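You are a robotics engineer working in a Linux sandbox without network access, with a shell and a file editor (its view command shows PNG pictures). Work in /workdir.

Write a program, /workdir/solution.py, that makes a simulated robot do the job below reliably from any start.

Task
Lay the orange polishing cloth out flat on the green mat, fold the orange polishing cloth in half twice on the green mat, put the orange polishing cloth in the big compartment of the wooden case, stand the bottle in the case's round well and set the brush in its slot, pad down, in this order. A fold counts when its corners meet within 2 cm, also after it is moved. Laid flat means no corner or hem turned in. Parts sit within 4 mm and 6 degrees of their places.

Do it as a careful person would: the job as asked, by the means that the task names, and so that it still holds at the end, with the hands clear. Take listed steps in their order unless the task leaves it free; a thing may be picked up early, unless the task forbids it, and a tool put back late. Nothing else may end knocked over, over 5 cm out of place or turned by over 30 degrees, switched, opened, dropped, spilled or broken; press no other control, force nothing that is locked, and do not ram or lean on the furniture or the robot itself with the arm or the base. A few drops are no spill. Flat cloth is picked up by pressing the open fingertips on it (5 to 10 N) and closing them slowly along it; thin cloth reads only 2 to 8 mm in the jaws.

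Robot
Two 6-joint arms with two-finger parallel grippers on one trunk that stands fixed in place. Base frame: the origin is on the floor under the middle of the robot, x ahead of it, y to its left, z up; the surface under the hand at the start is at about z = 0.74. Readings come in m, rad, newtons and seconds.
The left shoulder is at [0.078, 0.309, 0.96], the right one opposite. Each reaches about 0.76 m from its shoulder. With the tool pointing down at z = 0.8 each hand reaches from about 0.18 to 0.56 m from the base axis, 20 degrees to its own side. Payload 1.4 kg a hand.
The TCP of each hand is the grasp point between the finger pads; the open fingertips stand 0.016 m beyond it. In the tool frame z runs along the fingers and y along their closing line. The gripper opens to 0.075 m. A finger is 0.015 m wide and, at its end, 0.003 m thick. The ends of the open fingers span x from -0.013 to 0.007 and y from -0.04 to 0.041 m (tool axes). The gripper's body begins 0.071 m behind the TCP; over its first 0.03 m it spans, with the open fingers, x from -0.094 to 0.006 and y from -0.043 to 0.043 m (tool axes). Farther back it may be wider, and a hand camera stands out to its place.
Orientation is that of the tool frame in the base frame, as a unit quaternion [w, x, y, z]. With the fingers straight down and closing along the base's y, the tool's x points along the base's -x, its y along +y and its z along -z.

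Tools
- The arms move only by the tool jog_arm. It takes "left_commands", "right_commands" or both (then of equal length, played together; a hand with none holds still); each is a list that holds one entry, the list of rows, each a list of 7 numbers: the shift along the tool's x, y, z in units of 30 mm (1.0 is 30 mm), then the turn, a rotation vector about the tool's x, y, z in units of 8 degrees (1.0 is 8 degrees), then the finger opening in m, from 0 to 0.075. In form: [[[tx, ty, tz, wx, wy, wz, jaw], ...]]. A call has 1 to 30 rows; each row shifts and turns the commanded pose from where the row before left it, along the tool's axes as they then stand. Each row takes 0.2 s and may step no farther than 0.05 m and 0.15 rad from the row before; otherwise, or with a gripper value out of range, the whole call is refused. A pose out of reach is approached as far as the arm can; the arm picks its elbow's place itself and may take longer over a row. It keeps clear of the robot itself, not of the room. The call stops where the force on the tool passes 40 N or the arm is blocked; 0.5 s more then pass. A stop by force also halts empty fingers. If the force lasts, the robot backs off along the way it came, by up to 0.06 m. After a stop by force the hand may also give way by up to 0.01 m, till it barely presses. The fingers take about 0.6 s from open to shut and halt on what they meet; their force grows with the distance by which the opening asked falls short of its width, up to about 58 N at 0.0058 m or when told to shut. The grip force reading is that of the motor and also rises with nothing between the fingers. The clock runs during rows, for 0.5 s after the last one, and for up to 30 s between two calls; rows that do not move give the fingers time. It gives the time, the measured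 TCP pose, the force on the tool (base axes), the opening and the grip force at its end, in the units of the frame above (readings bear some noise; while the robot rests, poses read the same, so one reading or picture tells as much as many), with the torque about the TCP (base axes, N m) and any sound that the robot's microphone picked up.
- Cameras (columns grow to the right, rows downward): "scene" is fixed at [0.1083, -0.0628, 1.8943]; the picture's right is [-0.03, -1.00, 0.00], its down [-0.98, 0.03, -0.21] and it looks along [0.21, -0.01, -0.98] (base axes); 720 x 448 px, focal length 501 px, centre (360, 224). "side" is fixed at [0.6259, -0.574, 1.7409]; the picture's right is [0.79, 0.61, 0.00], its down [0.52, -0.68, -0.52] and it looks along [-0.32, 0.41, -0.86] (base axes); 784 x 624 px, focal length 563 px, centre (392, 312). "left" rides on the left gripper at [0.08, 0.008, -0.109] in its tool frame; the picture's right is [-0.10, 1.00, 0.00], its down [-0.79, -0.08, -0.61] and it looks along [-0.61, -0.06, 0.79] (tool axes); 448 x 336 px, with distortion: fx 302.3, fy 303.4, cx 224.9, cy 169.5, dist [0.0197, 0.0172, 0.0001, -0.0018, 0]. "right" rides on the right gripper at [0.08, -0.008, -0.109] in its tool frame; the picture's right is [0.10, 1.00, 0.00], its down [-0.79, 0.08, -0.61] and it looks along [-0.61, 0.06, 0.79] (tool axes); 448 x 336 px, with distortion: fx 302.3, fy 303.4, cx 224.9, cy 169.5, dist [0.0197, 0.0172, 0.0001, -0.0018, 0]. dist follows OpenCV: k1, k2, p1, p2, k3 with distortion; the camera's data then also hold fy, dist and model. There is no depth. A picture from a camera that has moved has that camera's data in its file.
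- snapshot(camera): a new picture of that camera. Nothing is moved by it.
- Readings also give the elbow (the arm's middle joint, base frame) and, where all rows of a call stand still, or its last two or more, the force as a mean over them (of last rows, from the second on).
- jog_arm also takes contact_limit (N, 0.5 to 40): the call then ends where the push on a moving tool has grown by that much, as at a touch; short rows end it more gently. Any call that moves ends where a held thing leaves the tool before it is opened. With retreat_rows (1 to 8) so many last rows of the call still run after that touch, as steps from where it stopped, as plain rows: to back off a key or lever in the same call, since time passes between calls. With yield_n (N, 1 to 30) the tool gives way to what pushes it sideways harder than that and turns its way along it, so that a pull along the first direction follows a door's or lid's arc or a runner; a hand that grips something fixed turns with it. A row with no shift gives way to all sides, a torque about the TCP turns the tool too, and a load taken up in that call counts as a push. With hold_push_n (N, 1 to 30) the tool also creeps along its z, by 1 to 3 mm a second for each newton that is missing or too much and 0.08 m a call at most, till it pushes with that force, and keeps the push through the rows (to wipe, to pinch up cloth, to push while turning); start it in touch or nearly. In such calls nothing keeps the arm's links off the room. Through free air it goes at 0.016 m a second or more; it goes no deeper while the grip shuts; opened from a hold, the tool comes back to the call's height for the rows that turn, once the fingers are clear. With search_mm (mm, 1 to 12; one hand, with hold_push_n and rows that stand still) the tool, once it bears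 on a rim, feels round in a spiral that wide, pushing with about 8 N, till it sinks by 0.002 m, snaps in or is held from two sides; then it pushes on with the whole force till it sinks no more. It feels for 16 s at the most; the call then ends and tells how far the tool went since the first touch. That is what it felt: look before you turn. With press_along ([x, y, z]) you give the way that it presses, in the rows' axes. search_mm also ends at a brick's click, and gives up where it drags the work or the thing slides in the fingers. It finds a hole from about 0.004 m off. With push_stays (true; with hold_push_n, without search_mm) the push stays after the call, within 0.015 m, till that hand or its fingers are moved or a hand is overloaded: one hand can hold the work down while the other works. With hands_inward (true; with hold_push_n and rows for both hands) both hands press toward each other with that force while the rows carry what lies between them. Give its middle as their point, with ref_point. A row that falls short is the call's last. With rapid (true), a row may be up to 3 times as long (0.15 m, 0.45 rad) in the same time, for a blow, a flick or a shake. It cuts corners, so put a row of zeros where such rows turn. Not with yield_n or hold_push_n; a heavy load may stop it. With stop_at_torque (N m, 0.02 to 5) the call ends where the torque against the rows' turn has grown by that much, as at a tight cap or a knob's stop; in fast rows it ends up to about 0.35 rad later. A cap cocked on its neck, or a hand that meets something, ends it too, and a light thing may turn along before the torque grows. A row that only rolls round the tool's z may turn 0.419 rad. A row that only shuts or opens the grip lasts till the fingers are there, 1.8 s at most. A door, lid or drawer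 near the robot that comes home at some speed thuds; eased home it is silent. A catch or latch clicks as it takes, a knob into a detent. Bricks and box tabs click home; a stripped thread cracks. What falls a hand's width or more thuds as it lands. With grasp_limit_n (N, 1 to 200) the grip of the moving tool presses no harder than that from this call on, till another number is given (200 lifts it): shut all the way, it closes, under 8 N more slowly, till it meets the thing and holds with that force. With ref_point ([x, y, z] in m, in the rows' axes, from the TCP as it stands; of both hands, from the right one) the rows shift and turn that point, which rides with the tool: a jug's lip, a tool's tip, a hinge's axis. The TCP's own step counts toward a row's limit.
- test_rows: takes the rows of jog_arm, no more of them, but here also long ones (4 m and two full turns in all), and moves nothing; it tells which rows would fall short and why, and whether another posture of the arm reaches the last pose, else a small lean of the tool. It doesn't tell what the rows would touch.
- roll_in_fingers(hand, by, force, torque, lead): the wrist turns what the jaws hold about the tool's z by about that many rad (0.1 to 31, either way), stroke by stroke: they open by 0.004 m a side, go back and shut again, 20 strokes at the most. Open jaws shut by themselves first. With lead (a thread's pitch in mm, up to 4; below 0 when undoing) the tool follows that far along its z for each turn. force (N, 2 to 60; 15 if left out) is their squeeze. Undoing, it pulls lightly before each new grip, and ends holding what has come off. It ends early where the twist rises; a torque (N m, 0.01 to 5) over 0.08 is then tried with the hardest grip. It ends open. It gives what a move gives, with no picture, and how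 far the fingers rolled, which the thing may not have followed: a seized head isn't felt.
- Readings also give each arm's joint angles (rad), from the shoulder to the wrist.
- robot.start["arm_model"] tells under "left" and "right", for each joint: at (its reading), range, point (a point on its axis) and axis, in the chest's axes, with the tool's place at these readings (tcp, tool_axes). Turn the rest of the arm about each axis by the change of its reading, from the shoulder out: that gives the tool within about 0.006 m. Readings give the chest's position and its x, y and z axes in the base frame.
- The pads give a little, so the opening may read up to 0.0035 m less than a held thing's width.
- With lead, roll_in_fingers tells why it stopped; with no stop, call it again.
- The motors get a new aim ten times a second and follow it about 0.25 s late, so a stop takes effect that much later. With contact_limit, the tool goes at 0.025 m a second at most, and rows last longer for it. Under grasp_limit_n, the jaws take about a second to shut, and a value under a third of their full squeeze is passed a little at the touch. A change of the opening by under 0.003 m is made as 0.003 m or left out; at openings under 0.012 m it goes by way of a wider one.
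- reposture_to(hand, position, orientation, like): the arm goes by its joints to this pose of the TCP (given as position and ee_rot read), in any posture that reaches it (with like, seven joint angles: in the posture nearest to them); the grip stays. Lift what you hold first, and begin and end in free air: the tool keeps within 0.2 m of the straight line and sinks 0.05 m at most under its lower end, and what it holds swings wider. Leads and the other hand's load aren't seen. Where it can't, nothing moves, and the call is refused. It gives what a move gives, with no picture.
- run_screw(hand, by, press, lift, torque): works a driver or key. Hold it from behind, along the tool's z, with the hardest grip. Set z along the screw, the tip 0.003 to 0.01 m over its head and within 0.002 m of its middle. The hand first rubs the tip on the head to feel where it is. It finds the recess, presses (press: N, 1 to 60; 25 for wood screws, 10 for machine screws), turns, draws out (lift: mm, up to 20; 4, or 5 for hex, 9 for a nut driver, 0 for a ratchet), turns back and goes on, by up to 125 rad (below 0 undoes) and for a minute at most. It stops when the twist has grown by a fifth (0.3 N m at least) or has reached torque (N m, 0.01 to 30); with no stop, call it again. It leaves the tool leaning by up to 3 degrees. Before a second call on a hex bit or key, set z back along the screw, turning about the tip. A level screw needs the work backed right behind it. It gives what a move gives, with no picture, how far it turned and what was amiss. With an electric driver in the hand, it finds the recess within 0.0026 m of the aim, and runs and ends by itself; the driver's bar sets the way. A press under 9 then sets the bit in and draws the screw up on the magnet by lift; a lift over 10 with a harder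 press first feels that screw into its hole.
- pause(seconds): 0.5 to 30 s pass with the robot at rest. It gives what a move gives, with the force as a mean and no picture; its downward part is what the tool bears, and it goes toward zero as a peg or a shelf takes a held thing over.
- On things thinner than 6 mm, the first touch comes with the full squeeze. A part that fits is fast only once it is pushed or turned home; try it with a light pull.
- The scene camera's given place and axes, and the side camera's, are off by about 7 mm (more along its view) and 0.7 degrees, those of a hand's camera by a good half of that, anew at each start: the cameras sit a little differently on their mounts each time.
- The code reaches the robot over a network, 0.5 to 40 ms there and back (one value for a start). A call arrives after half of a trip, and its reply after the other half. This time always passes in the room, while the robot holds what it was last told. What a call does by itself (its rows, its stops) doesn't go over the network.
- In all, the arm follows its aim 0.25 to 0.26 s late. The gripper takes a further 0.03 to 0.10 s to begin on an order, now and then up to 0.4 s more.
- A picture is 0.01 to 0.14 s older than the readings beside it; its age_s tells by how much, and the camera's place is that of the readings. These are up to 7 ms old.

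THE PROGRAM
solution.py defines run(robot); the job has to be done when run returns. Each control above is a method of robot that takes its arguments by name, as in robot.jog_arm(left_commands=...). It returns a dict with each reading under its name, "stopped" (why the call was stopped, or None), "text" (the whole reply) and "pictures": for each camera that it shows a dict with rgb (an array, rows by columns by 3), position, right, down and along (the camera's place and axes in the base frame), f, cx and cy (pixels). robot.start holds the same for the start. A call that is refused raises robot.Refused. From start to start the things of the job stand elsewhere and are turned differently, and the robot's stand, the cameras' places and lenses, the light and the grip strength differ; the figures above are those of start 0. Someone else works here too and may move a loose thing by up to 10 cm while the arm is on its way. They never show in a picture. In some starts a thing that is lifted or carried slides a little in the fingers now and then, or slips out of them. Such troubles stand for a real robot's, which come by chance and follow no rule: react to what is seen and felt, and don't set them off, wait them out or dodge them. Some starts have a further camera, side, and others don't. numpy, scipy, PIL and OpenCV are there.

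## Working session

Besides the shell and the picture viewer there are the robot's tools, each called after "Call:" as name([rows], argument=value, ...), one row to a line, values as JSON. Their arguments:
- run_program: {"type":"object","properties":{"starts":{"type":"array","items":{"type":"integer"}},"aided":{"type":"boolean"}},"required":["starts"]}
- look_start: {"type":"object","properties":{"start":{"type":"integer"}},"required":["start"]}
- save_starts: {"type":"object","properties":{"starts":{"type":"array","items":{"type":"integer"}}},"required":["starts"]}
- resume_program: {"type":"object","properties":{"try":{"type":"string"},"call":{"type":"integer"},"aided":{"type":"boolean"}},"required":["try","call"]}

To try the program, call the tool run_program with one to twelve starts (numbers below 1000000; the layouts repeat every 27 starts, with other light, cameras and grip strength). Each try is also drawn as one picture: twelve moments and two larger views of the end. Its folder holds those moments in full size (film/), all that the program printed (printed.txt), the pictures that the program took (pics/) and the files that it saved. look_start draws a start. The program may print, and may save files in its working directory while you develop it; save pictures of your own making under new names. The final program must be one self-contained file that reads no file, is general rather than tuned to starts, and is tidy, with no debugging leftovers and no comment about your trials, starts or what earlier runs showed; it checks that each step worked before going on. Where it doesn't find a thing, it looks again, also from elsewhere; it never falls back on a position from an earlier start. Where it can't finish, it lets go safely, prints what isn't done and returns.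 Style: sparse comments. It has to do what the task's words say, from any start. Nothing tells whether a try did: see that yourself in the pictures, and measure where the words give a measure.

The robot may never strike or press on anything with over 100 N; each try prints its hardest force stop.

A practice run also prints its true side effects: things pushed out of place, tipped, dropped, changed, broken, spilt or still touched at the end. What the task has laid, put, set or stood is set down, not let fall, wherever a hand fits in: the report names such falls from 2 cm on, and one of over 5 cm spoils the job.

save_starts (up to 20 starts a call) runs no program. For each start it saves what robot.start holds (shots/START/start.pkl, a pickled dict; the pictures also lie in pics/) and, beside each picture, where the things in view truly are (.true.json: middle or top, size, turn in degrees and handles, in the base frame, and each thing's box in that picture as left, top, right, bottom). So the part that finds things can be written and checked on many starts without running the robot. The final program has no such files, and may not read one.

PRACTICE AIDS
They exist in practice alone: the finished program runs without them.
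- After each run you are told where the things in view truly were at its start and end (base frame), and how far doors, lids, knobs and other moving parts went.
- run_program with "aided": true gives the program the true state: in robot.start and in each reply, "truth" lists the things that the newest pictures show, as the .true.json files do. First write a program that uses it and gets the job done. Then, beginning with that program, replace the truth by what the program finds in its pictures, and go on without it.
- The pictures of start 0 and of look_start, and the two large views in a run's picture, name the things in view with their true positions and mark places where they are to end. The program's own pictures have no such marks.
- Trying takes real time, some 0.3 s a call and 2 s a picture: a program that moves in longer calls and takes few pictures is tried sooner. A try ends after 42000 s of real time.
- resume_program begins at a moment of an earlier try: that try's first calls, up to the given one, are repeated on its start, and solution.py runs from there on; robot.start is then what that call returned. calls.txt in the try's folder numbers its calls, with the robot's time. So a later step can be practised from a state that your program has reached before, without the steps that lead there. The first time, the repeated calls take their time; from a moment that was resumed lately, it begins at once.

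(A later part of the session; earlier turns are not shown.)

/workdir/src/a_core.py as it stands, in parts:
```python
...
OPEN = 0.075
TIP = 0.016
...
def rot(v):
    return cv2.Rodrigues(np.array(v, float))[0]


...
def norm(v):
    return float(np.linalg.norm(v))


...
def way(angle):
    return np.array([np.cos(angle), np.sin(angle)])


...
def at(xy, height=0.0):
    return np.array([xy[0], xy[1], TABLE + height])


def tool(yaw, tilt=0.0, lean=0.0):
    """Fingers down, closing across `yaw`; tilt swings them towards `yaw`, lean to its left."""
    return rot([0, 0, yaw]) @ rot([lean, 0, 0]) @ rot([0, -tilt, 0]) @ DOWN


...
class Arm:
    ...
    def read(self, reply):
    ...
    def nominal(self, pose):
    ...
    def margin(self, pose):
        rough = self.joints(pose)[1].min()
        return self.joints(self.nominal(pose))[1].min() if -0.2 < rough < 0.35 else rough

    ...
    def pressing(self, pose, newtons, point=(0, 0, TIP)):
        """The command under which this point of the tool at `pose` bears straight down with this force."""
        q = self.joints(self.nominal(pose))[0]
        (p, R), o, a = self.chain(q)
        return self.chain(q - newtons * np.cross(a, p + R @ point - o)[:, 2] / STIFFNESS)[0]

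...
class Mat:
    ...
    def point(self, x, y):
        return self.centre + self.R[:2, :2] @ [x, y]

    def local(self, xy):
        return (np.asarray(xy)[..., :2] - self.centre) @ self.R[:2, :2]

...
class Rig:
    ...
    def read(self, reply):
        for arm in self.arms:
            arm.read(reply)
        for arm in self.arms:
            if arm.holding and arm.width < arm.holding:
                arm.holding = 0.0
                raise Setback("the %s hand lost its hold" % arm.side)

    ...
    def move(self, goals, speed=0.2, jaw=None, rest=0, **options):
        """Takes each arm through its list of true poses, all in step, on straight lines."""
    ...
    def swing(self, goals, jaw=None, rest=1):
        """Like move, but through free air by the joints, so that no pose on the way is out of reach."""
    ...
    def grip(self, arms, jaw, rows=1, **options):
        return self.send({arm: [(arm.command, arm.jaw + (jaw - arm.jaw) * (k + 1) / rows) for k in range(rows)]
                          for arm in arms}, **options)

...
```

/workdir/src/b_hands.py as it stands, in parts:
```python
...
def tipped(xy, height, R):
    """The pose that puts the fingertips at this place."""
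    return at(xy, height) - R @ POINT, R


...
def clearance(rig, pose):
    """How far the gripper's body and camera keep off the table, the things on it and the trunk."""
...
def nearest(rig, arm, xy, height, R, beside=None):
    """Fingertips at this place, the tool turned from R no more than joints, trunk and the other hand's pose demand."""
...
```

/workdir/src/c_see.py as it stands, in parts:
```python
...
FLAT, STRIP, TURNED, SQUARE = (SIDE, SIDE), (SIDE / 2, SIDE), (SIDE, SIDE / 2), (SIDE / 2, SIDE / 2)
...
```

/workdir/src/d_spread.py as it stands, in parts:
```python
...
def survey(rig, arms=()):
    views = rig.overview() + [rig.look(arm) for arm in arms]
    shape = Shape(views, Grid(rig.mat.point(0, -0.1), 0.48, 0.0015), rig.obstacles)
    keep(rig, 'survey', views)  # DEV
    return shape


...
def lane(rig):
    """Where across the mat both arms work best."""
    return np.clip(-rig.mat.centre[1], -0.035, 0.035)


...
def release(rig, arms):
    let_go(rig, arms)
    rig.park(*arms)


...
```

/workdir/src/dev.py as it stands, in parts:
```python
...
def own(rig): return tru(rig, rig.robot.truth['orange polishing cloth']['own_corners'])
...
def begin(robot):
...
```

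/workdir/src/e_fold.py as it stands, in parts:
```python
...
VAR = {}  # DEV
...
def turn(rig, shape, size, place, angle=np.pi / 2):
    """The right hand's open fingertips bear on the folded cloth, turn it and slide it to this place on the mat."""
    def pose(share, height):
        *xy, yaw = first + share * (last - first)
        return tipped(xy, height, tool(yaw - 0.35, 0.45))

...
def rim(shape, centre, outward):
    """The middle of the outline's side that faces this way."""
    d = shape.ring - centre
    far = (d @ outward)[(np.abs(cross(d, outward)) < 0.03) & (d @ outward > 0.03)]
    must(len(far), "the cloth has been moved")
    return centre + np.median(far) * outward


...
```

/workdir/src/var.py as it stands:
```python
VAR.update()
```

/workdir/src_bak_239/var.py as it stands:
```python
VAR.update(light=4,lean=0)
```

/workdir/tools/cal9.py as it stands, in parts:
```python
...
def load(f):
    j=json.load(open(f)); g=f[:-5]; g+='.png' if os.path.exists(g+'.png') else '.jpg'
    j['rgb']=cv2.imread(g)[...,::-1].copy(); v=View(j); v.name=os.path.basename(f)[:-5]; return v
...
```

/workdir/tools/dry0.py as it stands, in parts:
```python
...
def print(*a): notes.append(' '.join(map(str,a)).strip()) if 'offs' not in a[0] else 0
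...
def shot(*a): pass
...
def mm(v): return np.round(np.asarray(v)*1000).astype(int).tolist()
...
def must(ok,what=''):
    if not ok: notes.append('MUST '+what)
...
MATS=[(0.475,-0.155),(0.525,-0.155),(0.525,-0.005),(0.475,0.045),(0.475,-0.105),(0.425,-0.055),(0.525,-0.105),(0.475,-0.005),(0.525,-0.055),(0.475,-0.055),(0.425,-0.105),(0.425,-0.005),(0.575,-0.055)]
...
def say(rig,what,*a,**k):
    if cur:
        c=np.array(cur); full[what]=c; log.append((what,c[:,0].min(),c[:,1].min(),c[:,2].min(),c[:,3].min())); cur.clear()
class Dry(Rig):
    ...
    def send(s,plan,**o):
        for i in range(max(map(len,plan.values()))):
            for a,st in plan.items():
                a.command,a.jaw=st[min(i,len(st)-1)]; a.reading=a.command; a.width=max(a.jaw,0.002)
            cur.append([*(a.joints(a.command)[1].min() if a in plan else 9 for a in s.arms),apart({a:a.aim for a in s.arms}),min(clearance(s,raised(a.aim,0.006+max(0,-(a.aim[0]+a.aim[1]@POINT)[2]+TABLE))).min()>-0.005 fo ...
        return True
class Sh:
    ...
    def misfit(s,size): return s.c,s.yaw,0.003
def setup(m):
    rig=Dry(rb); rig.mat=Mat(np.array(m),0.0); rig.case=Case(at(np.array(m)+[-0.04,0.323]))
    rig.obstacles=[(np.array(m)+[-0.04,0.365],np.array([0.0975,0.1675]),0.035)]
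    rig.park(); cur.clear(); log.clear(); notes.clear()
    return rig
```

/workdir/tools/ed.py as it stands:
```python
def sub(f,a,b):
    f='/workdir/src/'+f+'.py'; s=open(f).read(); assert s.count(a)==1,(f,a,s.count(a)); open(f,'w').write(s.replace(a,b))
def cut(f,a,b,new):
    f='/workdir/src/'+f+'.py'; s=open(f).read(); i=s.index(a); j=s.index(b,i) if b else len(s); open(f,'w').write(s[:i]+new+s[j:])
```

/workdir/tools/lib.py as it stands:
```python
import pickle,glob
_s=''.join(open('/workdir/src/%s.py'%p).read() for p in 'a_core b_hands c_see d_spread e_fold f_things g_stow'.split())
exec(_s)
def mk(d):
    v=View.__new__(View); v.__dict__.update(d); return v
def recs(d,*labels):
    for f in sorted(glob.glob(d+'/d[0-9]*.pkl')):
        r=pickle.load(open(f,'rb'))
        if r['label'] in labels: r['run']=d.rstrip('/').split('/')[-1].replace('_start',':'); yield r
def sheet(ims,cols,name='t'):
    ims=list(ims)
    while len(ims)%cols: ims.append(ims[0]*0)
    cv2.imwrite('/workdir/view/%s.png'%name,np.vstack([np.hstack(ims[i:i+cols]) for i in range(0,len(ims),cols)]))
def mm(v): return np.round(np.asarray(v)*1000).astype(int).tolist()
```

View /workdir/view/t.png

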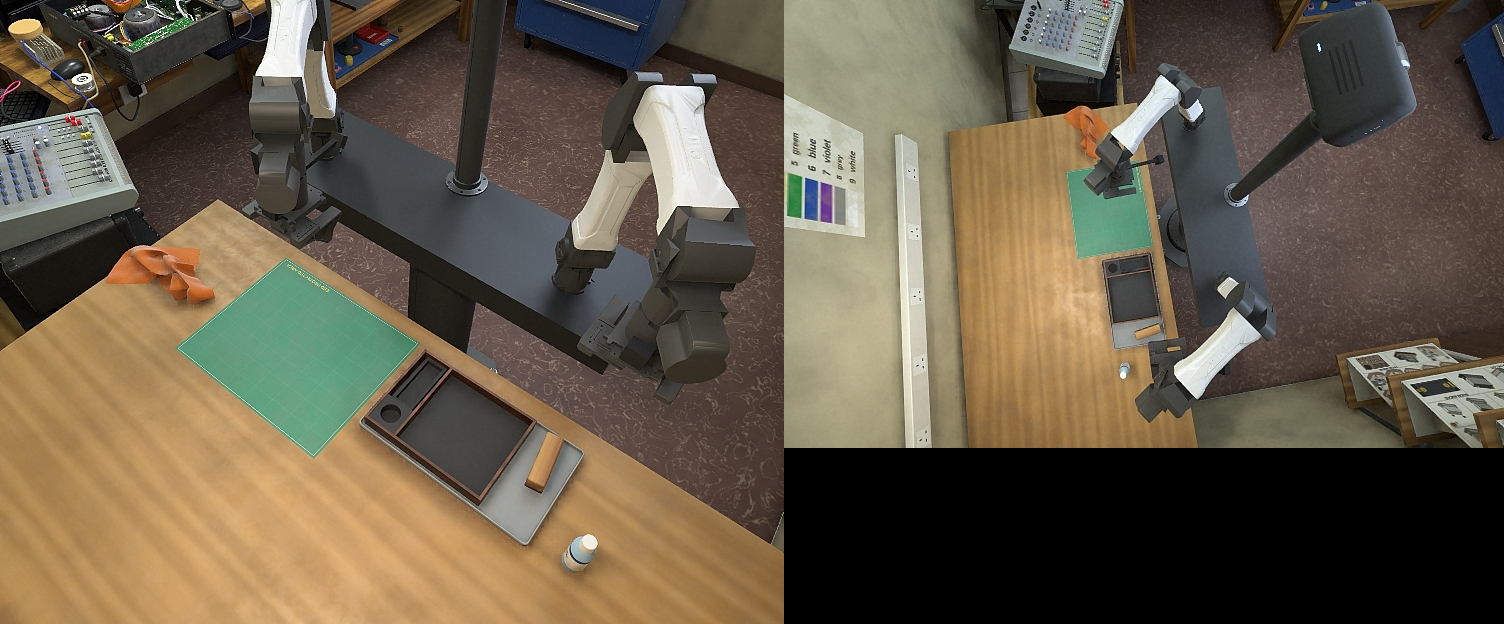

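```bash
cd /workdir; python3 - <<'E'
import json,numpy as np
from PIL import Image
c=json.load(open('shots/8/pics/000_side.json')); im=np.array(Image.open('shots/8/pics/000_side.png').convert('RGB')).astype(int)
print(c)
for u in (385,500):
    print(u,[(v,*im[v,u-1:u+2].mean(0).astype(int).tolist()) for v in range(215 if u==385 else 280, 262 if u==385 else 330,3)])
def ray(u,v): return np.array(c['along'])+np.array(c['right'])*(u-c['cx'])/c['f']+np.array(c['down'])*(v-c['cy'])/c['f']
p=np.array(c['position'])
for u,v in ((385,230),(500,293),(467,183)):
    r=ray(u,v); print(u,v,p+r*(0.893-p[2])/r[2])
for u,v in ((385,253),(500,318)):
    r=ray(u,v); print(u,v,[p+r*(x-p[0])/r[0] for x in (0.12,0.13)])
E
grep -h -B1 -A2 'would meet the robot' runs/*/log.txt | cut -c1-200 | head -12
```

```text
{'position': [0.8194, 0.4849, 1.6774], 'right': [-0.6225, 0.7826, 0.0], 'down': [0.6222, 0.4949, -0.6066], 'along': [-0.4747, -0.3776, -0.795], 'f': 596.4, 'cx': 392.0, 'cy': 312.0, 'age_s': 0.073}
385 [(215, 67, 70, 72), (218, 68, 70, 72), (221, 67, 71, 72), (224, 67, 70, 71), (227, 29, 29, 24), (230, 33, 31, 23), (233, 32, 31, 23), (236, 32, 30, 24), (239, 32, 30, 23), (242, 32, 29, 23), (245, 33, 30, 23), (248, 30, 23, 16), (251, 101, 81, 75), (254, 99, 78, 72), (257, 100, 79, 73), (260, 103, 81, 76)]
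500 [(280, 88, 93, 101), (283, 88, 93, 99), (286, 88, 93, 100), (289, 90, 96, 102), (292, 21, 19, 17), (295, 34, 30, 25), (298, 33, 30, 24), (301, 33, 30, 25), (304, 32, 29, 25), (307, 33, 30, 24), (310, 33, 30, 25), (313, 33, 29, 23), (316, 89, 74, 71), (319, 103, 83, 79), (322, 102, 82, 77), (325, 117, 98, 93), (328, 104, 85, 80)]
385 230 [ 0.20988855 -0.01646298  0.893     ]
500 293 [0.20532126 0.23042129 0.893     ]
467 183 [0.00691246 0.02849464 0.893     ]
385 253 [array([ 0.12      , -0.09126396,  0.70555658]), array([ 0.13      , -0.08302599,  0.71945197])]
500 318 [array([0.12      , 0.20702207, 0.71332021]), array([0.13      , 0.21099516, 0.72710459])]
turn 0.79 inset 0.022 gap 0.024 push 6 rows 1 tilt 0.0 [3, 1, 1] 7.0 -> 0.0021 0.0021 [4, -8, 1]
   ! 187 right hand out of reach, approached as far as the arm can: row 7 (row 7: the arm would meet the robot's body; short by 0.001 m and 0.07 rad)
Traceback (most recent call last):
  File "solution.py", line 686, in run
--
T r c3 gap 34 ex 13 push 7 rows 4 tilt 0.40 turn -0.8 | z -739 cost -1.0 lean -0.9 -0.1 off [-4, -3, 1] f 11.1 | w 0 0
   ! 210 right hand out of reach, approached as far as the arm can: row 5 (row 5: the arm would meet the robot's body; short by 0.004 m and 0.017 rad)
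T r c3 gap 34 ex 6 push 11 rows 4 tilt 0.40 turn 0.0 | z -739 cost -1.0 lean -2.1 -2.3 off [-36, -3, -14] f 0.5 | w 0 0
T r c3 gap 34 ex 6 push 7 rows 4 tilt 0.40 turn -0.8 | z -739 cost -1.0 lean -0.3 -0.2 off [-1, 1, 1] f 10.4 | w 0 0
--
[159 265s] hang1 open 0.17 top 162 [[-110,108,30],[-121,129,39],[115,96,49],[112,76,41]] w [19, 19]
   ! 160 left hand out of reach, approached as far as the arm can: row 9 (row 9: the arm would meet the robot's body; short by 0.014 m and 0.0 rad)
```

```bash
cd /workdir; cat > src/exp103.py <<'E'
VAR.update(lean=1.2, bite=0.06, inset=0.016, top=0.085, end=1.1, past=0.0, low=0.015, roll=np.pi)
def pics(rig, what):
    rel(rig, what, rig.mat.yaw); shot(rig, rig.left, 'f')
def fold_twice(rig, shape):
    arm, pin = rig.arms
    centre, yaw, _ = shape.misfit(TURNED)
    ahead, left = way(yaw), way(yaw + np.pi / 2)
    near, far, crease = (rim(shape, centre, d) for d in (-ahead, ahead, left))
    half, r, middle = (crease - centre) @ left, norm(far - near) / 2 - VAR['inset'], (near + far) / 2
    R = tool(yaw, 0, -VAR['lean'])
    def shovel(out, height, width=0.07, push=0):
        toe = np.array([-0.003, width / 2 + 0.003, TIP])
        pose = at(middle - r * ahead + (half + out) * left, height) - R @ toe, R
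        return (arm.pressing(pose, push, toe), width) if push else pose
    def pinning(s, height, out=0.04):
        return tipped(middle + s * ahead - out * left, height, tool(yaw + np.pi / 2, 0.45))
    def held(s, height, roll, lean, out=0):
        H = tool(yaw, 0, -lean) @ rot([0, 0, -roll])
        return at(middle + s * ahead + (half - VAR['bite'] + out) * left, height) - H @ [-0.003, 0, TIP], H
    must(rig.swing({arm: shovel(0.03, 0.07), pin: pinning(-0.08, 0.07)}, jaw=OPEN))
    arm.jaw = 0.07
    must(rig.move({arm: [shovel(0.012, h) for h in (0.03, 0.008)], pin: [pinning(-0.08, h) for h in (0.03, 0.008)]}, speed=0.1))
    rig.send({pin: [(pin.pressing(pinning(-0.08, 0.003), 4), OPEN)],
              arm: [shovel(out, 0, push=1.5) for out in np.r_[0.012, 0.012, np.linspace(0.012, -VAR['bite'], 10), -VAR['bite']]]})
    pics(rig, 'under')
    rig.send({arm: [(arm.nominal(shovel(-VAR['bite'], 0.002 + 0.25 * (0.07 - width), width)), width) for width in (0.055, 0.04, 0.025, 0.01, 0, 0, 0)]})
    rig.move({pin: [pinning(-0.08, 0.01), pinning(-0.08, 0.04), pinning(0, 0.06, 0.12)]}, speed=0.12)
    pics(rig, 'shut')
    def arc(a, b):
        poses = [held(-r * np.cos(t) + VAR['past'] * t / np.pi, VAR['top'] * np.sin(t) + 0.02 + (VAR['low'] - 0.02) * t / np.pi, min(t, VAR['roll']), np.interp(t, (0, 0.8, 2.4, np.pi), (VAR['lean'], 1.4, 1.4, VAR['end']))) for t in np.arange(a, b + 1) * np.pi / 12]
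        print('   margins', [round(float(arm.margin(p)), 2) for p in poses], mm([clearance(rig, p)[0] for p in poses]))
        must(rig.move({arm: poses}, speed=0.125, rest=1))
    arc(1, 6); pics(rig, 'up')
    arc(7, 10); pics(rig, 'over')
    arc(11, 12); pics(rig, 'down')
    must(rig.move({pin: [pinning(0.075, h) for h in (0.06, 0.01)]}, speed=0.12))
    rig.send({pin: [(pin.pressing(pinning(0.075, 0.003), 4), OPEN)] * 2})
    rig.grip([arm], 0.02, 2)
    rig.move({arm: [held(r + VAR['past'], h, VAR['roll'], VAR['end'], out) for out, h in ((0.07, 0.025), (0.08, 0.07))]}, speed=0.1)
    pics(rig, 'out')
    rig.move({pin: [pinning(0.075, 0.01), pinning(0.075, 0.04), pinning(0.03, 0.06, 0.12)]}, speed=0.12)
    pics(rig, 'free2')
def main(robot):
    global LIMIT
    LIMIT = 9999
    rig = begin(robot)
    fold_twice(rig, survey(rig))
E
cat > tools/dry16.py <<'E'
exec(open('/workdir/tools/dry0.py').read())
def rel(*a): pass
exec(open('/workdir/src/%s.py'%sys.argv[1]).read())
def pics(rig,w): say(rig,w)
for m in MATS[:int(sys.argv[2])]:
    rig=setup(m)
    fold_twice(rig,Sh(rig.mat.point(-0.015,lane(rig)),0.0,TURNED))
    builtins.print(m,[(w,round(a,2),round(b,2),round(c,3),int(d)) for w,a,b,c,d in [(l[0],*map(float,l[1:])) for l in log]],notes)
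E
python3 tools/dry16.py exp103 4; grep -n "order" src/dev.py | head -3 | cut -c1-200; grep -h 'turn_strip \[' runs/241_start1{13,31,16,08}/log.txt | cut -c1-140
```

```text
(0.475, -0.155) [('under', 0.42, 0.35, 0.035, 0), ('shut', 0.69, 0.56, 0.03, 1), ('up', -0.8, 9.0, 0.115, 1), ('over', -1.04, 9.0, 0.116, 1), ('down', -0.46, 9.0, 0.153, 1), ('out', -0.4, 0.33, 0.045, 0), ('free2', 9.0, 0.36, 0.098, 1)] ['margins [0.61, 0.3, -0.04, -0.3, -0.55, -0.8] [-2, -6, -7, 0, 9, 20]', 'margins [-1.04, -0.87, -0.62, -0.5] [8, -2, -10, -7]', 'margins [-0.38, -0.21] [0, 8]']
(0.525, -0.155) [('under', 0.41, 0.34, 0.034, 0), ('shut', 0.64, 0.54, 0.029, 1), ('up', -0.76, 9.0, 0.115, 1), ('over', -1.07, 9.0, 0.116, 1), ('down', -0.5, 9.0, 0.153, 1), ('out', -0.45, -0.05, 0.043, 0), ('free2', 9.0, -0.02, 0.098, 1)] ['margins [0.59, 0.34, -0.01, -0.26, -0.51, -0.76] [-2, -6, -7, 0, 9, 20]', 'margins [-1.01, -0.9, -0.65, -0.54] [8, -2, -10, -7]', 'margins [-0.42, -0.26] [0, 8]']
(0.525, -0.005) [('under', 0.35, 0.34, 0.031, 1), ('shut', 0.45, 0.45, 0.029, 1), ('up', -0.47, 9.0, 0.115, 1), ('over', -1.05, 9.0, 0.116, 1), ('down', -0.84, 9.0, 0.153, 1), ('out', -0.86, -0.29, 0.049, 1), ('free2', 9.0, -0.26, 0.099, 1)] ['margins [0.39, 0.33, 0.26, 0.01, -0.23, -0.47] [-2, -6, -7, 0, 9, 20]', 'margins [-0.72, -0.97, -0.95, -0.88] [8, -2, -10, -7]', 'margins [-0.76, -0.57] [0, 8]']
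(0.475, 0.045) [('under', 0.35, 0.35, 0.032, 1), ('shut', 0.46, 0.76, 0.03, 1), ('up', -0.48, 9.0, 0.115, 1), ('over', -1.06, 9.0, 0.116, 1), ('down', -0.84, 9.0, 0.153, 1), ('out', -0.88, 0.06, 0.044, 1), ('free2', 9.0, 0.09, 0.099, 1)] ['margins [0.4, 0.34, 0.24, -0.01, -0.25, -0.48] [-2, -6, -7, 0, 9, 20]', 'margins [-0.73, -0.97, -0.94, -0.88] [8, -2, -10, -7]', 'margins [-0.75, -0.56] [0, 8]']
61:        rig.order = s.get('order', [0, 1, 2, 3]); rig.extra = s['extra']; rig.edge = -0.185
103:    c = c[getattr(rig, 'order', [0, 1, 2, 3])]
105:def ordered(rig):
[175 272s] turn_strip [78, 68, 7, 68] open 0.50 top 20 [[-170,-43,1],[-164,-44,1],[59,-165,1],[52,-165,1]] w [246, 248]
[329 529s] turn_strip [71, 129, 3, 65] open 0.52 top 8 [[41,-172,1],[-168,-29,1],[-168,-28,1],[39,-172,1]] w [251, 248]
[175 269s] turn_strip [66, 126, 4, 68] open 0.51 top 11 [[87,-29,1],[-157,-27,11],[-162,-29,3],[86,-31,1]] w [250, 247]
[398 627s] turn_strip [70, 126, 4, 68] open 0.51 top 12 [[92,-16,1],[-152,-37,4],[-155,-35,5],[88,-14,12]] w [250, 247]
[185 283s] turn_strip [66, 128, 4, 68] open 0.52 top 9 [[119,-11,1],[-132,-38,2],[-139,-40,1],[113,-11,1]] w [250, 250]
[324 507s] turn_strip [69, 126, 4, 66] open 0.52 top 9 [[-140,-33,1],[113,-14,2],[115,-13,3],[-138,-36,1]] w [248, 250]
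[179 278s] turn_strip [78, 132, 11, 72] open 0.49 top 22 [[-164,-27,1],[91,-17,9],[91,-19,1],[-162,-24,1]] w [250, 248]
```

```bash
cd /workdir; cat > tools/dry17.py <<'E'
exec(open('/workdir/tools/dry0.py').read())
P=builtins.print
for m in [MATS[i] for i in (0,1,3,5,7,12)]:
    rig=setup(m); arm=rig.left; P(m)
    for psi in (0,0.3,0.6,0.9):
        s='  psi %.1f '%psi
        c=rig.mat.point(-0.01,lane(rig))
        for t in np.linspace(0,np.pi,7):
            H=tool(psi,0,-1.1)@rot([0,0,t])
            pose=at(c+0.11*np.cos(t)*way(psi),0.085*np.sin(t)+0.02)-H@[-0.003,0,TIP],H
            s+='%5.2f/%3d '%(arm.margin(pose),1000*clearance(rig,pose).min())
        P(s)
E
python3 tools/dry17.py
```

```text
(0.475, -0.155)
  psi 0.0 -0.32/ 13 -0.15/ 13  0.22/  0  0.70/  2  0.78/  0  0.58/ 13  0.07/ 13 
  psi 0.3  0.29/ 13  0.41/ 17  0.66/  0  0.95/  2  0.99/ 12  0.75/ 22  0.35/ 13 
  psi 0.6  0.75/  5  0.84/ 21  0.96/ 11  1.06/  7  0.96/ 18  0.82/ 24  0.55/ 13 
  psi 0.9  0.57/-21  0.83/ 21  0.97/ 26  1.05/ 29  0.98/ 26  0.89/ 24  0.73/ 13 
(0.525, -0.155)
  psi 0.0 -0.75/ 13 -0.57/ 13 -0.14/  0  0.38/  2  0.73/  0  0.51/ 13 -0.00/ 13 
  psi 0.3 -0.08/ 13  0.05/ 17  0.33/  0  0.69/  2  0.99/ 12  0.80/ 22  0.30/ 13 
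  psi 0.6  0.47/  5  0.54/ 21  0.68/ 11  0.84/  7  0.97/ 18  0.89/ 24  0.50/ 13 
  psi 0.9  0.59/-21  0.90/ 21  0.90/ 26  0.87/ 29  0.81/ 26  0.74/ 24  0.68/ 13 
(0.475, 0.045)
  psi 0.0 -0.09/ 13  0.09/ 24  0.49/ 26  0.54/ 37  0.58/ 26  0.27/ 24 -0.25/ 13 
  psi 0.3  0.52/ 13  0.65/ 24  0.70/ 26  0.78/ 37  0.71/ 26  0.53/ 24  0.21/ 13 
  psi 0.6  0.83/ 13  0.87/ 24  0.96/ 26  0.84/ 37  0.68/ 26  0.52/ 24  0.25/ 13 
  psi 0.9  0.58/ -5  0.74/ 24  0.82/ 26  0.77/ 37  0.77/ 26  0.66/ 24  0.48/ 13 
(0.425, -0.055)
  psi 0.0  0.28/ 13  0.45/ 13  0.56/  0  0.61/  2  0.68/  0  0.46/ 13 -0.04/ 13 
  psi 0.3  0.68/ 13  0.71/ 17  0.78/  0  0.84/  2  0.60/ 12  0.45/ 22  0.13/  2 
  psi 0.6  0.75/  5  0.87/ 21  0.85/ 11  0.71/  7  0.61/ 18  0.50/  0  0.25/-21 
  psi 0.9  0.41/-21  0.60/ 21  0.67/ 26  0.68/ 29  0.74/ 26  0.70/ -6  0.54/-26 
(0.475, -0.005)
  psi 0.0 -0.10/ 13  0.08/ 24  0.48/ 26  0.55/ 28  0.60/ 26  0.31/ 24 -0.21/ 13 
  psi 0.3  0.51/ 13  0.65/ 24  0.72/ 26  0.80/ 26  0.73/ 26  0.55/ 24  0.22/ 13 
  psi 0.6  0.85/ 13  0.89/ 24  0.98/ 26  0.86/ 37  0.71/ 26  0.54/ 24  0.28/ 13 
  psi 0.9  0.58/-21  0.74/ 24  0.83/ 26  0.80/ 37  0.80/ 26  0.69/ 24  0.51/ 13 
(0.575, -0.055)
  psi 0.0 -1.04/ 13 -0.83/ 13 -0.34/  0  0.25/  2  0.56/  0  0.22/ 13 -0.31/ 13 
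  psi 0.3 -0.29/ 13 -0.14/ 17  0.22/  0  0.67/  2  0.85/ 12  0.64/ 22  0.14/ 13 
  psi 0.6  0.30/  5  0.41/ 21  0.63/ 11  0.90/  7  1.01/ 18  0.79/ 24  0.39/ 13 
  psi 0.9  0.71/-21  0.83/ 21  0.92/ 26  1.00/ 29  1.01/ 26  0.89/ 24  0.58/ 13 
```

```bash
cd /workdir; cat > src/exp103.py <<'E'
VAR.update(lean=1.2, bite=0.06, inset=0.016, top=0.085, end=1.1, past=0.0, low=0.015, roll=np.pi)
def pics(rig, what):
    rel(rig, what, VAR['yaw']); shot(rig, rig.left, 'f')
def fold_twice(rig, shape):
    arm, pin = rig.arms
    centre, yaw, _ = shape.misfit(TURNED); VAR['yaw'] = yaw
    ahead, left = way(yaw), way(yaw + np.pi / 2)
    near, far, crease = (rim(shape, centre, d) for d in (-ahead, ahead, left))
    half, r, middle = (crease - centre) @ left, norm(far - near) / 2 - VAR['inset'], (near + far) / 2
    R = tool(yaw, 0, -VAR['lean'])
    def shovel(out, height, width=0.07, push=0):
        toe = np.array([-0.003, width / 2 + 0.003, TIP])
        pose = at(middle + r * ahead + (half + out) * left, height) - R @ toe, R
        return (arm.pressing(pose, push, toe), width) if push else pose
    def pinning(s, height, out=0.04):
        return nearest(rig, pin, middle + s * ahead - out * left, height, tool(yaw + np.pi / 2, 0.45))
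    def held(s, height, roll, lean, out=0):
        H = tool(yaw, 0, -lean) @ rot([0, 0, roll])
        return at(middle + s * ahead + (half - VAR['bite'] + out) * left, height) - H @ [-0.003, 0, TIP], H
    must(rig.swing({arm: shovel(0.03, 0.07), pin: pinning(0.08, 0.07)}, jaw=OPEN))
    arm.jaw = 0.07
    must(rig.move({arm: [shovel(0.012, h) for h in (0.03, 0.008)], pin: [pinning(0.08, h) for h in (0.03, 0.008)]}, speed=0.1))
    rig.send({pin: [(pin.pressing(pinning(0.08, 0.003), 4), OPEN)],
              arm: [shovel(out, 0, push=1.5) for out in np.r_[0.012, 0.012, np.linspace(0.012, -VAR['bite'], 10), -VAR['bite']]]})
    pics(rig, 'under')
    rig.send({arm: [(arm.nominal(shovel(-VAR['bite'], 0.002 + 0.25 * (0.07 - width), width)), width) for width in (0.055, 0.04, 0.025, 0.01, 0, 0, 0)]})
    rig.move({pin: [pinning(0.08, 0.01), pinning(0.08, 0.04), pinning(0, 0.06, 0.12)]}, speed=0.12)
    pics(rig, 'shut')
    def arc(a, b):
        poses = [held(r * np.cos(t) - VAR['past'] * t / np.pi, VAR['top'] * np.sin(t) + 0.02 + (VAR['low'] - 0.02) * t / np.pi, min(t, VAR['roll']), np.interp(t, (0, np.pi), (VAR['lean'], VAR['end']))) for t in np.arange(a, b + 1) * np.pi / 12]
        must(rig.move({arm: poses}, speed=0.125, rest=1))
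    arc(1, 6); pics(rig, 'up')
    arc(7, 10); pics(rig, 'over')
    arc(11, 12); pics(rig, 'down')
    must(rig.move({pin: [pinning(-0.075, h) for h in (0.06, 0.01)]}, speed=0.12))
    rig.send({pin: [(pin.pressing(pinning(-0.075, 0.003), 4), OPEN)] * 2})
    rig.grip([arm], 0.02, 2)
    rig.move({arm: [held(-r - VAR['past'], h, VAR['roll'], VAR['end'], out) for out, h in ((0.07, 0.025), (0.08, 0.07))]}, speed=0.1)
    pics(rig, 'out')
    rig.move({pin: [pinning(-0.075, 0.01), pinning(-0.075, 0.04), pinning(-0.03, 0.06, 0.12)]}, speed=0.12)
    pics(rig, 'free2')
def main(robot):
    global LIMIT
    LIMIT = 9999
    rig = begin(robot)
    shape = survey(rig)
    if shape.misfit(TURNED)[1] < 0.3:
        turn(rig, shape, TURNED, (-0.01, lane(rig) - 0.02), 0.55); release(rig, rig.arms); shape = survey(rig); say(rig, 'ready')
    c = own(rig); s = (c[:, :2] - c[:, :2].mean(0)) @ way(0.55); rig.order = list(np.lexsort((c[:, 2], s > 0)))
    fold_twice(rig, shape)
E
python3 tools/dry16.py exp103 13
cat > tools/v103.sh <<'E'
echo "VAR.update($1)" > src/var.py; echo "$2" >> src/var.py
python3 tools/build.py $(cat tools/ALL) ${EXP:-exp103} var @241_start131:175 @241_start116:185 @241_start108:179 @210_start86:221 @210_start93:227 @210_start81:195 @210_start84:179 $MORE
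E
sh tools/v103.sh ""
```

```text
(0.475, -0.155) [('under', -0.06, 0.28, 0.037, 1), ('shut', -0.23, 0.32, 0.033, 1), ('up', -0.2, 9.0, 0.099, 1), ('over', 0.59, 9.0, 0.099, 1), ('down', 0.07, 9.0, 0.148, 1), ('out', -0.09, 0.61, 0.05, 0), ('free2', 9.0, 0.56, 0.102, 1)] []
(0.525, -0.155) [('under', -0.49, 0.12, 0.049, 0), ('shut', -0.66, 0.12, 0.036, 1), ('up', -0.62, 9.0, 0.099, 1), ('over', 0.52, 9.0, 0.099, 1), ('down', -0.0, 9.0, 0.148, 1), ('out', -0.17, 0.59, 0.049, 0), ('free2', 9.0, 0.55, 0.102, 1)] []
(0.525, -0.005) [('under', -0.47, 0.12, 0.04, 1), ('shut', -0.46, 0.12, 0.047, 1), ('up', -0.44, 9.0, 0.099, 1), ('over', 0.23, 9.0, 0.099, 1), ('down', -0.3, 9.0, 0.148, 1), ('out', -0.7, 0.52, 0.048, 1), ('free2', 9.0, 0.65, 0.101, 1)] []
(0.475, 0.045) [('under', -0.04, 0.12, 0.036, 1), ('shut', -0.02, 0.12, 0.034, 1), ('up', 0.0, 9.0, 0.099, 1), ('over', 0.28, 9.0, 0.099, 1), ('down', -0.25, 9.0, 0.148, 1), ('out', -0.71, 0.82, 0.05, 1), ('free2', 9.0, 0.89, 0.102, 1)] []
(0.475, -0.105) [('under', -0.04, 0.2, 0.036, 1), ('shut', -0.1, 0.25, 0.033, 1), ('up', -0.08, 9.0, 0.099, 1), ('over', 0.5, 9.0, 0.099, 1), ('down', -0.02, 9.0, 0.148, 1), ('out', -0.25, 0.74, 0.05, 0), ('free2', 9.0, 0.71, 0.102, 1)] []
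(0.425, -0.055) [('under', 0.35, 0.33, 0.037, 1), ('shut', 0.36, 0.49, 0.034, 1), ('up', 0.38, 9.0, 0.099, 1), ('over', 0.45, 9.0, 0.099, 1), ('down', -0.04, 9.0, 0.148, 1), ('out', -0.39, 0.92, 0.051, 0), ('free2', 9.0, 0.9, 0.102, 1)] []
(0.525, -0.105) [('under', -0.44, 0.12, 0.042, 0), ('shut', -0.53, 0.12, 0.039, 1), ('up', -0.51, 9.0, 0.099, 1), ('over', 0.43, 9.0, 0.099, 1), ('down', -0.1, 9.0, 0.148, 1), ('out', -0.34, 0.62, 0.049, 0), ('free2', 9.0, 0.68, 0.102, 1)] []
(0.475, -0.005) [('under', -0.04, 0.12, 0.035, 1), ('shut', -0.02, 0.12, 0.032, 1), ('up', 0.0, 9.0, 0.099, 1), ('over', 0.32, 9.0, 0.099, 1), ('down', -0.21, 9.0, 0.148, 1), ('out', -0.63, 0.84, 0.05, 1), ('free2', 9.0, 0.89, 0.102, 1)] []
(0.525, -0.055) [('under', -0.45, 0.12, 0.04, 0), ('shut', -0.46, 0.12, 0.045, 1), ('up', -0.44, 9.0, 0.099, 1), ('over', 0.3, 9.0, 0.099, 1), ('down', -0.23, 9.0, 0.148, 1), ('out', -0.58, 0.56, 0.048, 0), ('free2', 9.0, 0.68, 0.102, 1)] []
(0.475, -0.055) [('under', -0.03, 0.12, 0.036, 1), ('shut', -0.03, 0.14, 0.032, 1), ('up', -0.01, 9.0, 0.099, 1), ('over', 0.38, 9.0, 0.099, 1), ('down', -0.14, 9.0, 0.148, 1), ('out', -0.5, 0.85, 0.05, 0), ('free2', 9.0, 0.85, 0.102, 1)] []
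(0.425, -0.105) [('under', 0.28, 0.33, 0.038, 1), ('shut', 0.28, 0.6, 0.034, 1), ('up', 0.3, 9.0, 0.099, 1), ('over', 0.57, 9.0, 0.099, 1), ('down', 0.07, 9.0, 0.148, 1), ('out', -0.14, 0.78, 0.051, 0), ('free2', 9.0, 0.74, 0.102, 1)] []
(0.425, -0.005) [('under', 0.34, 0.33, 0.036, 1), ('shut', 0.37, 0.43, 0.034, 1), ('up', 0.39, 9.0, 0.099, 1), ('over', 0.41, 9.0, 0.099, 1), ('down', -0.1, 9.0, 0.148, 1), ('out', -0.54, 0.98, 0.051, 1), ('free2', 9.0, 0.95, 0.102, 1)] []
(0.575, -0.055) [('under', -0.94, 0.12, 0.051, 0), ('shut', -0.94, 0.12, 0.06, 1), ('up', -0.92, 9.0, 0.099, 1), ('over', 0.23, 9.0, 0.099, 1), ('down', -0.31, 9.0, 0.148, 1), ('out', -0.64, 0.21, 0.047, 0), ('free2', 9.0, 0.34, 0.101, 1)] []
TWICE fold_twice
```

Call:
resume_program(try="241_start131", call=175, aided=true)

```text
start 131: the program ran to its end; ended at 320 s after 43 calls; force stops 0; side effects: none; picture: runs/242_start131/film.png
truly, at the start (base frame, m): orange polishing cloth middle [0.549, -0.384, 0.758], its own corners [[0.539, -0.275, 0.741], [0.559, -0.36, 0.741], [0.628, -0.461, 0.741], [0.475, -0.386, 0.741]], 28% lying open; green mat top [0.525, -0.105, 0.74], turned -90.0 degrees; big compartment of the wooden case top [0.485, 0.248, 0.75], turned -90.0 degrees; cleaner bottle middle [0.525, 0.476, 0.789], turned 106.0 degrees; record brush middle [0.449, 0.382, 0.76], turned -81.0 degrees; cleaning job tray middle [0.485, 0.26, 0.747], turned -90.0 degrees; wooden case middle [0.485, 0.218, 0.758], turned -90.0 degrees
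truly, at the end (base frame, m): orange polishing cloth middle [0.513, -0.099, 0.744], its own corners [[0.625, -0.129, 0.741], [0.436, -0.194, 0.749], [0.433, -0.2, 0.742], [0.624, -0.13, 0.741]], 47% lying open; green mat top [0.525, -0.105, 0.74], turned -90.0 degrees; big compartment of the wooden case top [0.503, 0.23, 0.75], turned -89.0 degrees; cleaner bottle middle [0.525, 0.476, 0.789], turned 106.0 degrees; record brush middle [0.457, 0.368, 0.76], turned -80.0 degrees; wooden case middle [0.503, 0.2, 0.758], turned -89.0 degrees; cleaning job tray middle [0.496, 0.247, 0.747], turned -89.0 degrees
truly, parts that move: channel one fader slides from 0 (shut) to 70 (open) mm: 0 at the start, 0 to 0 on the way, 0 at the end; channel two fader slides from 0 (shut) to 70 (open) mm: 8 at the start, 8 to 8 on the way, 8 at the end; channel three fader slides from 0 (shut) to 70 (open) mm: 4 at the start, 4 to 4 on the way, 4 at the end; channel four fader slides from 0 (shut) to 70 (open) mm: 0 at the start, 0 to 0 on the way, 0 at the end
```

```bash
cd /workdir; cut -c1-200 runs/242_start131/log.txt; G=1 python3 tools/fp.py f 4 400 242_start131
```

```text
  [186] turned 208/208 [[4,4,5],[191,83,-3],[190,80,-3]] b [-89, -99, 4]
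[191 289s] ready open 0.48 top 31 [[102,-15,1],[-84,-96,9],[-88,-100,4],[101,-18,1]] w [250, 250]
  [195] under  212/212 [[5,2,5],[212,-9,-2],[210,-10,-2]] b [-93, -97, 3]
  [199] shut   205/205 [[5,2,4],[205,-13,-3],[204,-14,-3]] b [-92, -97, 4]
  [202] up     205/205 [[5,2,4],[205,-13,-3],[204,-14,-3]] b [-92, -97, 4]
  [205] over   205/205 [[5,2,4],[205,-13,-3],[204,-14,-3]] b [-92, -97, 4]
  [208] down   205/205 [[5,2,4],[205,-13,-3],[204,-14,-3]] b [-92, -97, 4]
  [214] out    205/205 [[5,3,1],[204,-15,-4],[203,-16,-4]] b [-92, -95, 5]
  [217] free2  205/205 [[5,4,7],[204,-15,-1],[203,-16,-1]] b [-92, -95, 2]
```

View /workdir/view/t.png

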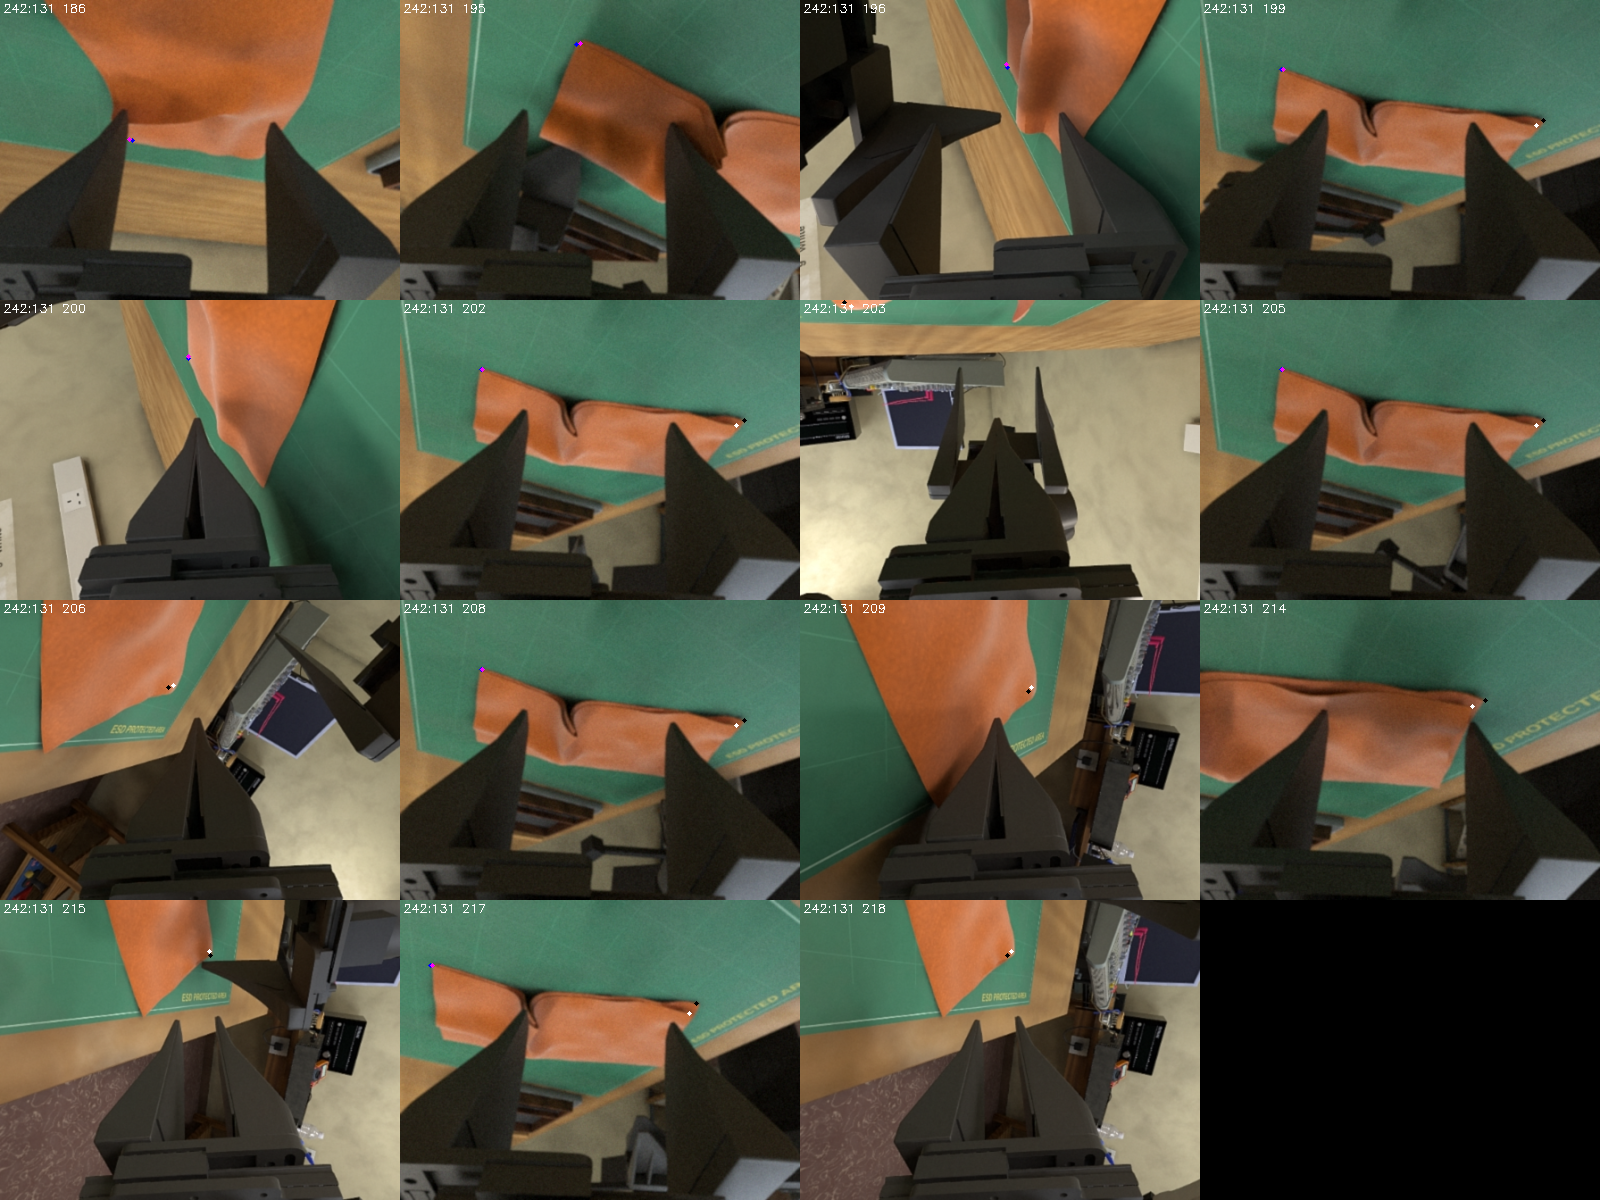

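```bash
cd /workdir; python3 - <<'E'
exec(open('tools/ed.py').read())
sub('e_fold','tool(yaw - 0.35, 0.45))','tool(yaw - 0.35 + np.pi / 2 * (size is TURNED), 0.45))')
sub('exp103',"""    R = tool(yaw, 0, -VAR['lean'])
""","""    R = tool(yaw, 0, -VAR['lean'])
    corner = shape.ring[np.argmax(shape.ring @ (ahead + left))]; print('  r', mm(r), mm((corner - middle) @ ahead), 'half', mm(half), mm((corner - middle) @ left), 'yaw', yaw)
""")
sub('exp103',"(-0.01, lane(rig) - 0.02), 0.55)","rig.mat.local(shape.centre) - [0, 0.02], 0.55)")
E
sh tools/v103.sh "inset=0.02"; sed -n '/^class Shape/,/^def /p' src/c_see.py
```

```text
TWICE fold_twiceclass Shape:
    """The cloth's outline on the table, as these views show it."""

    def __init__(self, views, grid, hidden=(), height=0.001, dimmest=-1.2):
        self.grid, points = grid, grid.points(height)
        seen, free = [], []
        for view in views:
            cloth, bare = cloth_pixels(view, dimmest)
            seen.append(view.sample(cv2.GaussianBlur(cloth.astype(np.float32), (0, 0), 0.6), points))
            free.append(view.sample(cv2.GaussianBlur(bare.astype(np.float32), (0, 0), 0.6), points))
        self.grain = min(norm(v.pos - points[len(points) // 2, len(points) // 2]) / v.K[0, 0] for v in views)
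        self.bare = np.max(free, 0) > 0.5
        mask = (np.max(seen, 0) > 0.5) & ~self.bare
        for centre, half, _ in hidden:
            mask &= (np.abs(grid.xy - centre) > half).any(-1)
        self.mask = ndi.binary_fill_holes(largest(ndi.binary_opening(mask, iterations=1)))
        self.area = self.mask.sum() * grid.step ** 2
        self.corners = []
        if self.area < 0.001:
            return
        self.centre = grid.xy[self.mask].mean(0)
        ring = cv2.findContours(self.mask.astype(np.uint8), cv2.RETR_EXTERNAL, cv2.CHAIN_APPROX_NONE)[0][0][:, 0, ::-1]
        ring = ndi.gaussian_filter1d(grid.origin + ring * grid.step, 1.0, axis=0, mode="wrap")
        run = np.r_[0, np.cumsum(np.linalg.norm(np.roll(ring, -1, 0) - ring, axis=1))]
        self.spacing = 0.001
        even = np.arange(0, run[-1], self.spacing)
        ring = np.stack([np.interp(even, run, np.r_[c, c[0]]) for c in ring.T], 1)
        self.ring = ring = ring if cross(ring, np.roll(ring, -1, 0)).sum() > 0 else ring[::-1]
        along = unit(np.roll(ring, -8, 0) - np.roll(ring, 8, 0))
        self.inward = np.c_[-along[:, 1], along[:, 0]]
        self.sure = grid.value(self.bare, ring - self.inward * (0.002 + 1.5 * self.grain)) > 0.5
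        ahead, behind = unit(np.roll(ring, -18, 0) - ring), unit(ring - np.roll(ring, 18, 0))
        bend = np.arctan2(cross(behind, ahead), (behind * ahead).sum(1))
        peaks = np.nonzero((bend > 0.6) & (bend == ndi.maximum_filter1d(bend, 25, mode="wrap")))[0]
        self.corners = sorted((Corner(self, i) for i in peaks), key=lambda c: c.cost)

    def depth(self):
        """How far each place lies inside the outline."""
        return (ndi.distance_transform_edt(self.mask) - ndi.distance_transform_edt(~self.mask)) * self.grid.step

    def deepest(self, among=True):
        return self.grid.xy.reshape(-1, 2)[np.argmax(self.depth() * among)]

    def box(self):
        """The four outermost points, by their signs along x and y, and how far the outline strays from their sides."""
        yaw = wrap(np.radians(cv2.minAreaRect(self.ring.astype(np.float32))[2]), np.pi / 2)
        keys = (1, 1), (-1, 1), (-1, -1), (1, -1)
        points = np.array([self.ring[np.argmax(self.ring @ way(yaw + heading(key)))] for key in keys])
        outside = cross(self.ring[:, None] - points, unit(np.roll(points, -1, 0) - points)).max(1)
        return dict(zip(keys, points)), np.abs(outside).max()

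    def misfit(self, size, curl=0.0):
        """The pose of the rectangle of this size that fits best, and the outline's greatest distance from it.
        Corners that curl up look short, so they get this allowance."""
        centre, half = self.centre, np.array(size) / 2
        yaw = wrap(np.radians(cv2.minAreaRect(self.ring.astype(np.float32))[2]), np.pi / 2)
        for _ in range(4):
            axes = rot([0, 0, yaw])[:2, :2]
            local = (self.ring - centre) @ axes
            over = np.abs(local) - half
            out = axes.T[np.argmax(over, 1)] * np.sign(local[np.arange(len(local)), np.argmax(over, 1)])[:, None]
            step = np.linalg.lstsq(np.c_[out, cross(self.ring - centre, out)], over.max(1), rcond=None)[0]
            centre, yaw = centre + step[:2], yaw + step[2]
        blunt = [np.linalg.norm(local - half * key, axis=1).min() - self.grain for key in product((-1, 1), repeat=2)]
        stray = np.abs(over.max(1)) - curl * (over.min(1) > -0.03)
        return centre, yaw, max(stray.max(), max(blunt) - curl)

    def chamfer(self, size):
        """How far the bluntest corner falls short of where its hems would meet."""
        centre, yaw, _ = self.misfit(size)
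        gaps = []
        for key in product((-1, 1), repeat=2):
            over = (self.ring - centre) @ rot([0, 0, yaw])[:2, :2] * key - np.array(size) / 2
            hems = [np.median(over[(over[:, k] > -0.04) & (np.abs(over[:, 1 - k] + 0.035) < 0.012), k]) for k in (0, 1)]
            gaps.append((sum(hems) - over.sum(1).max()) / np.sqrt(2))
        return max(gaps)

    def skew(self):
        """By how much the far hem of the flat cloth is shifted to the left of the near one."""
        centre, yaw, _ = self.misfit(FLAT)
        x, y = ((self.grid.xy[self.mask] - centre) @ rot([0, 0, yaw])[:2, :2]).T
        return SIDE * np.corrcoef(x, y)[0, 1]

    def fits(self, size, within):
        return self.area > 0.7 * size[0] * size[1] and self.misfit(size)[2] < within
```

Call:
resume_program(try="241_start131", call=175, aided=true)

```text
start 131: the program ran to its end; ended at 321 s after 43 calls; force stops 0; side effects: none; picture: runs/243_start131/film.png
truly, at the start (base frame, m): orange polishing cloth middle [0.549, -0.384, 0.758], its own corners [[0.539, -0.275, 0.741], [0.559, -0.36, 0.741], [0.628, -0.461, 0.741], [0.475, -0.386, 0.741]], 28% lying open; green mat top [0.525, -0.105, 0.74], turned -90.0 degrees; big compartment of the wooden case top [0.485, 0.248, 0.75], turned -90.0 degrees; cleaner bottle middle [0.525, 0.476, 0.789], turned 106.0 degrees; record brush middle [0.449, 0.382, 0.76], turned -81.0 degrees; cleaning job tray middle [0.485, 0.26, 0.747], turned -90.0 degrees; wooden case middle [0.485, 0.218, 0.758], turned -90.0 degrees
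truly, at the end (base frame, m): orange polishing cloth middle [0.496, -0.093, 0.742], its own corners [[0.634, -0.089, 0.741], [0.411, -0.201, 0.746], [0.407, -0.204, 0.744], [0.634, -0.091, 0.741]], 52% lying open; green mat top [0.525, -0.105, 0.74], turned -90.0 degrees; big compartment of the wooden case top [0.516, 0.205, 0.75], turned -86.0 degrees; cleaner bottle middle [0.525, 0.476, 0.789], turned 106.0 degrees; record brush middle [0.469, 0.338, 0.76], turned -78.0 degrees; wooden case middle [0.519, 0.175, 0.758], turned -86.0 degrees; cleaning job tray middle [0.512, 0.218, 0.747], turned -87.0 degrees
truly, parts that move: channel one fader slides from 0 (shut) to 70 (open) mm: 0 at the start, 0 to 0 on the way, 0 at the end
```

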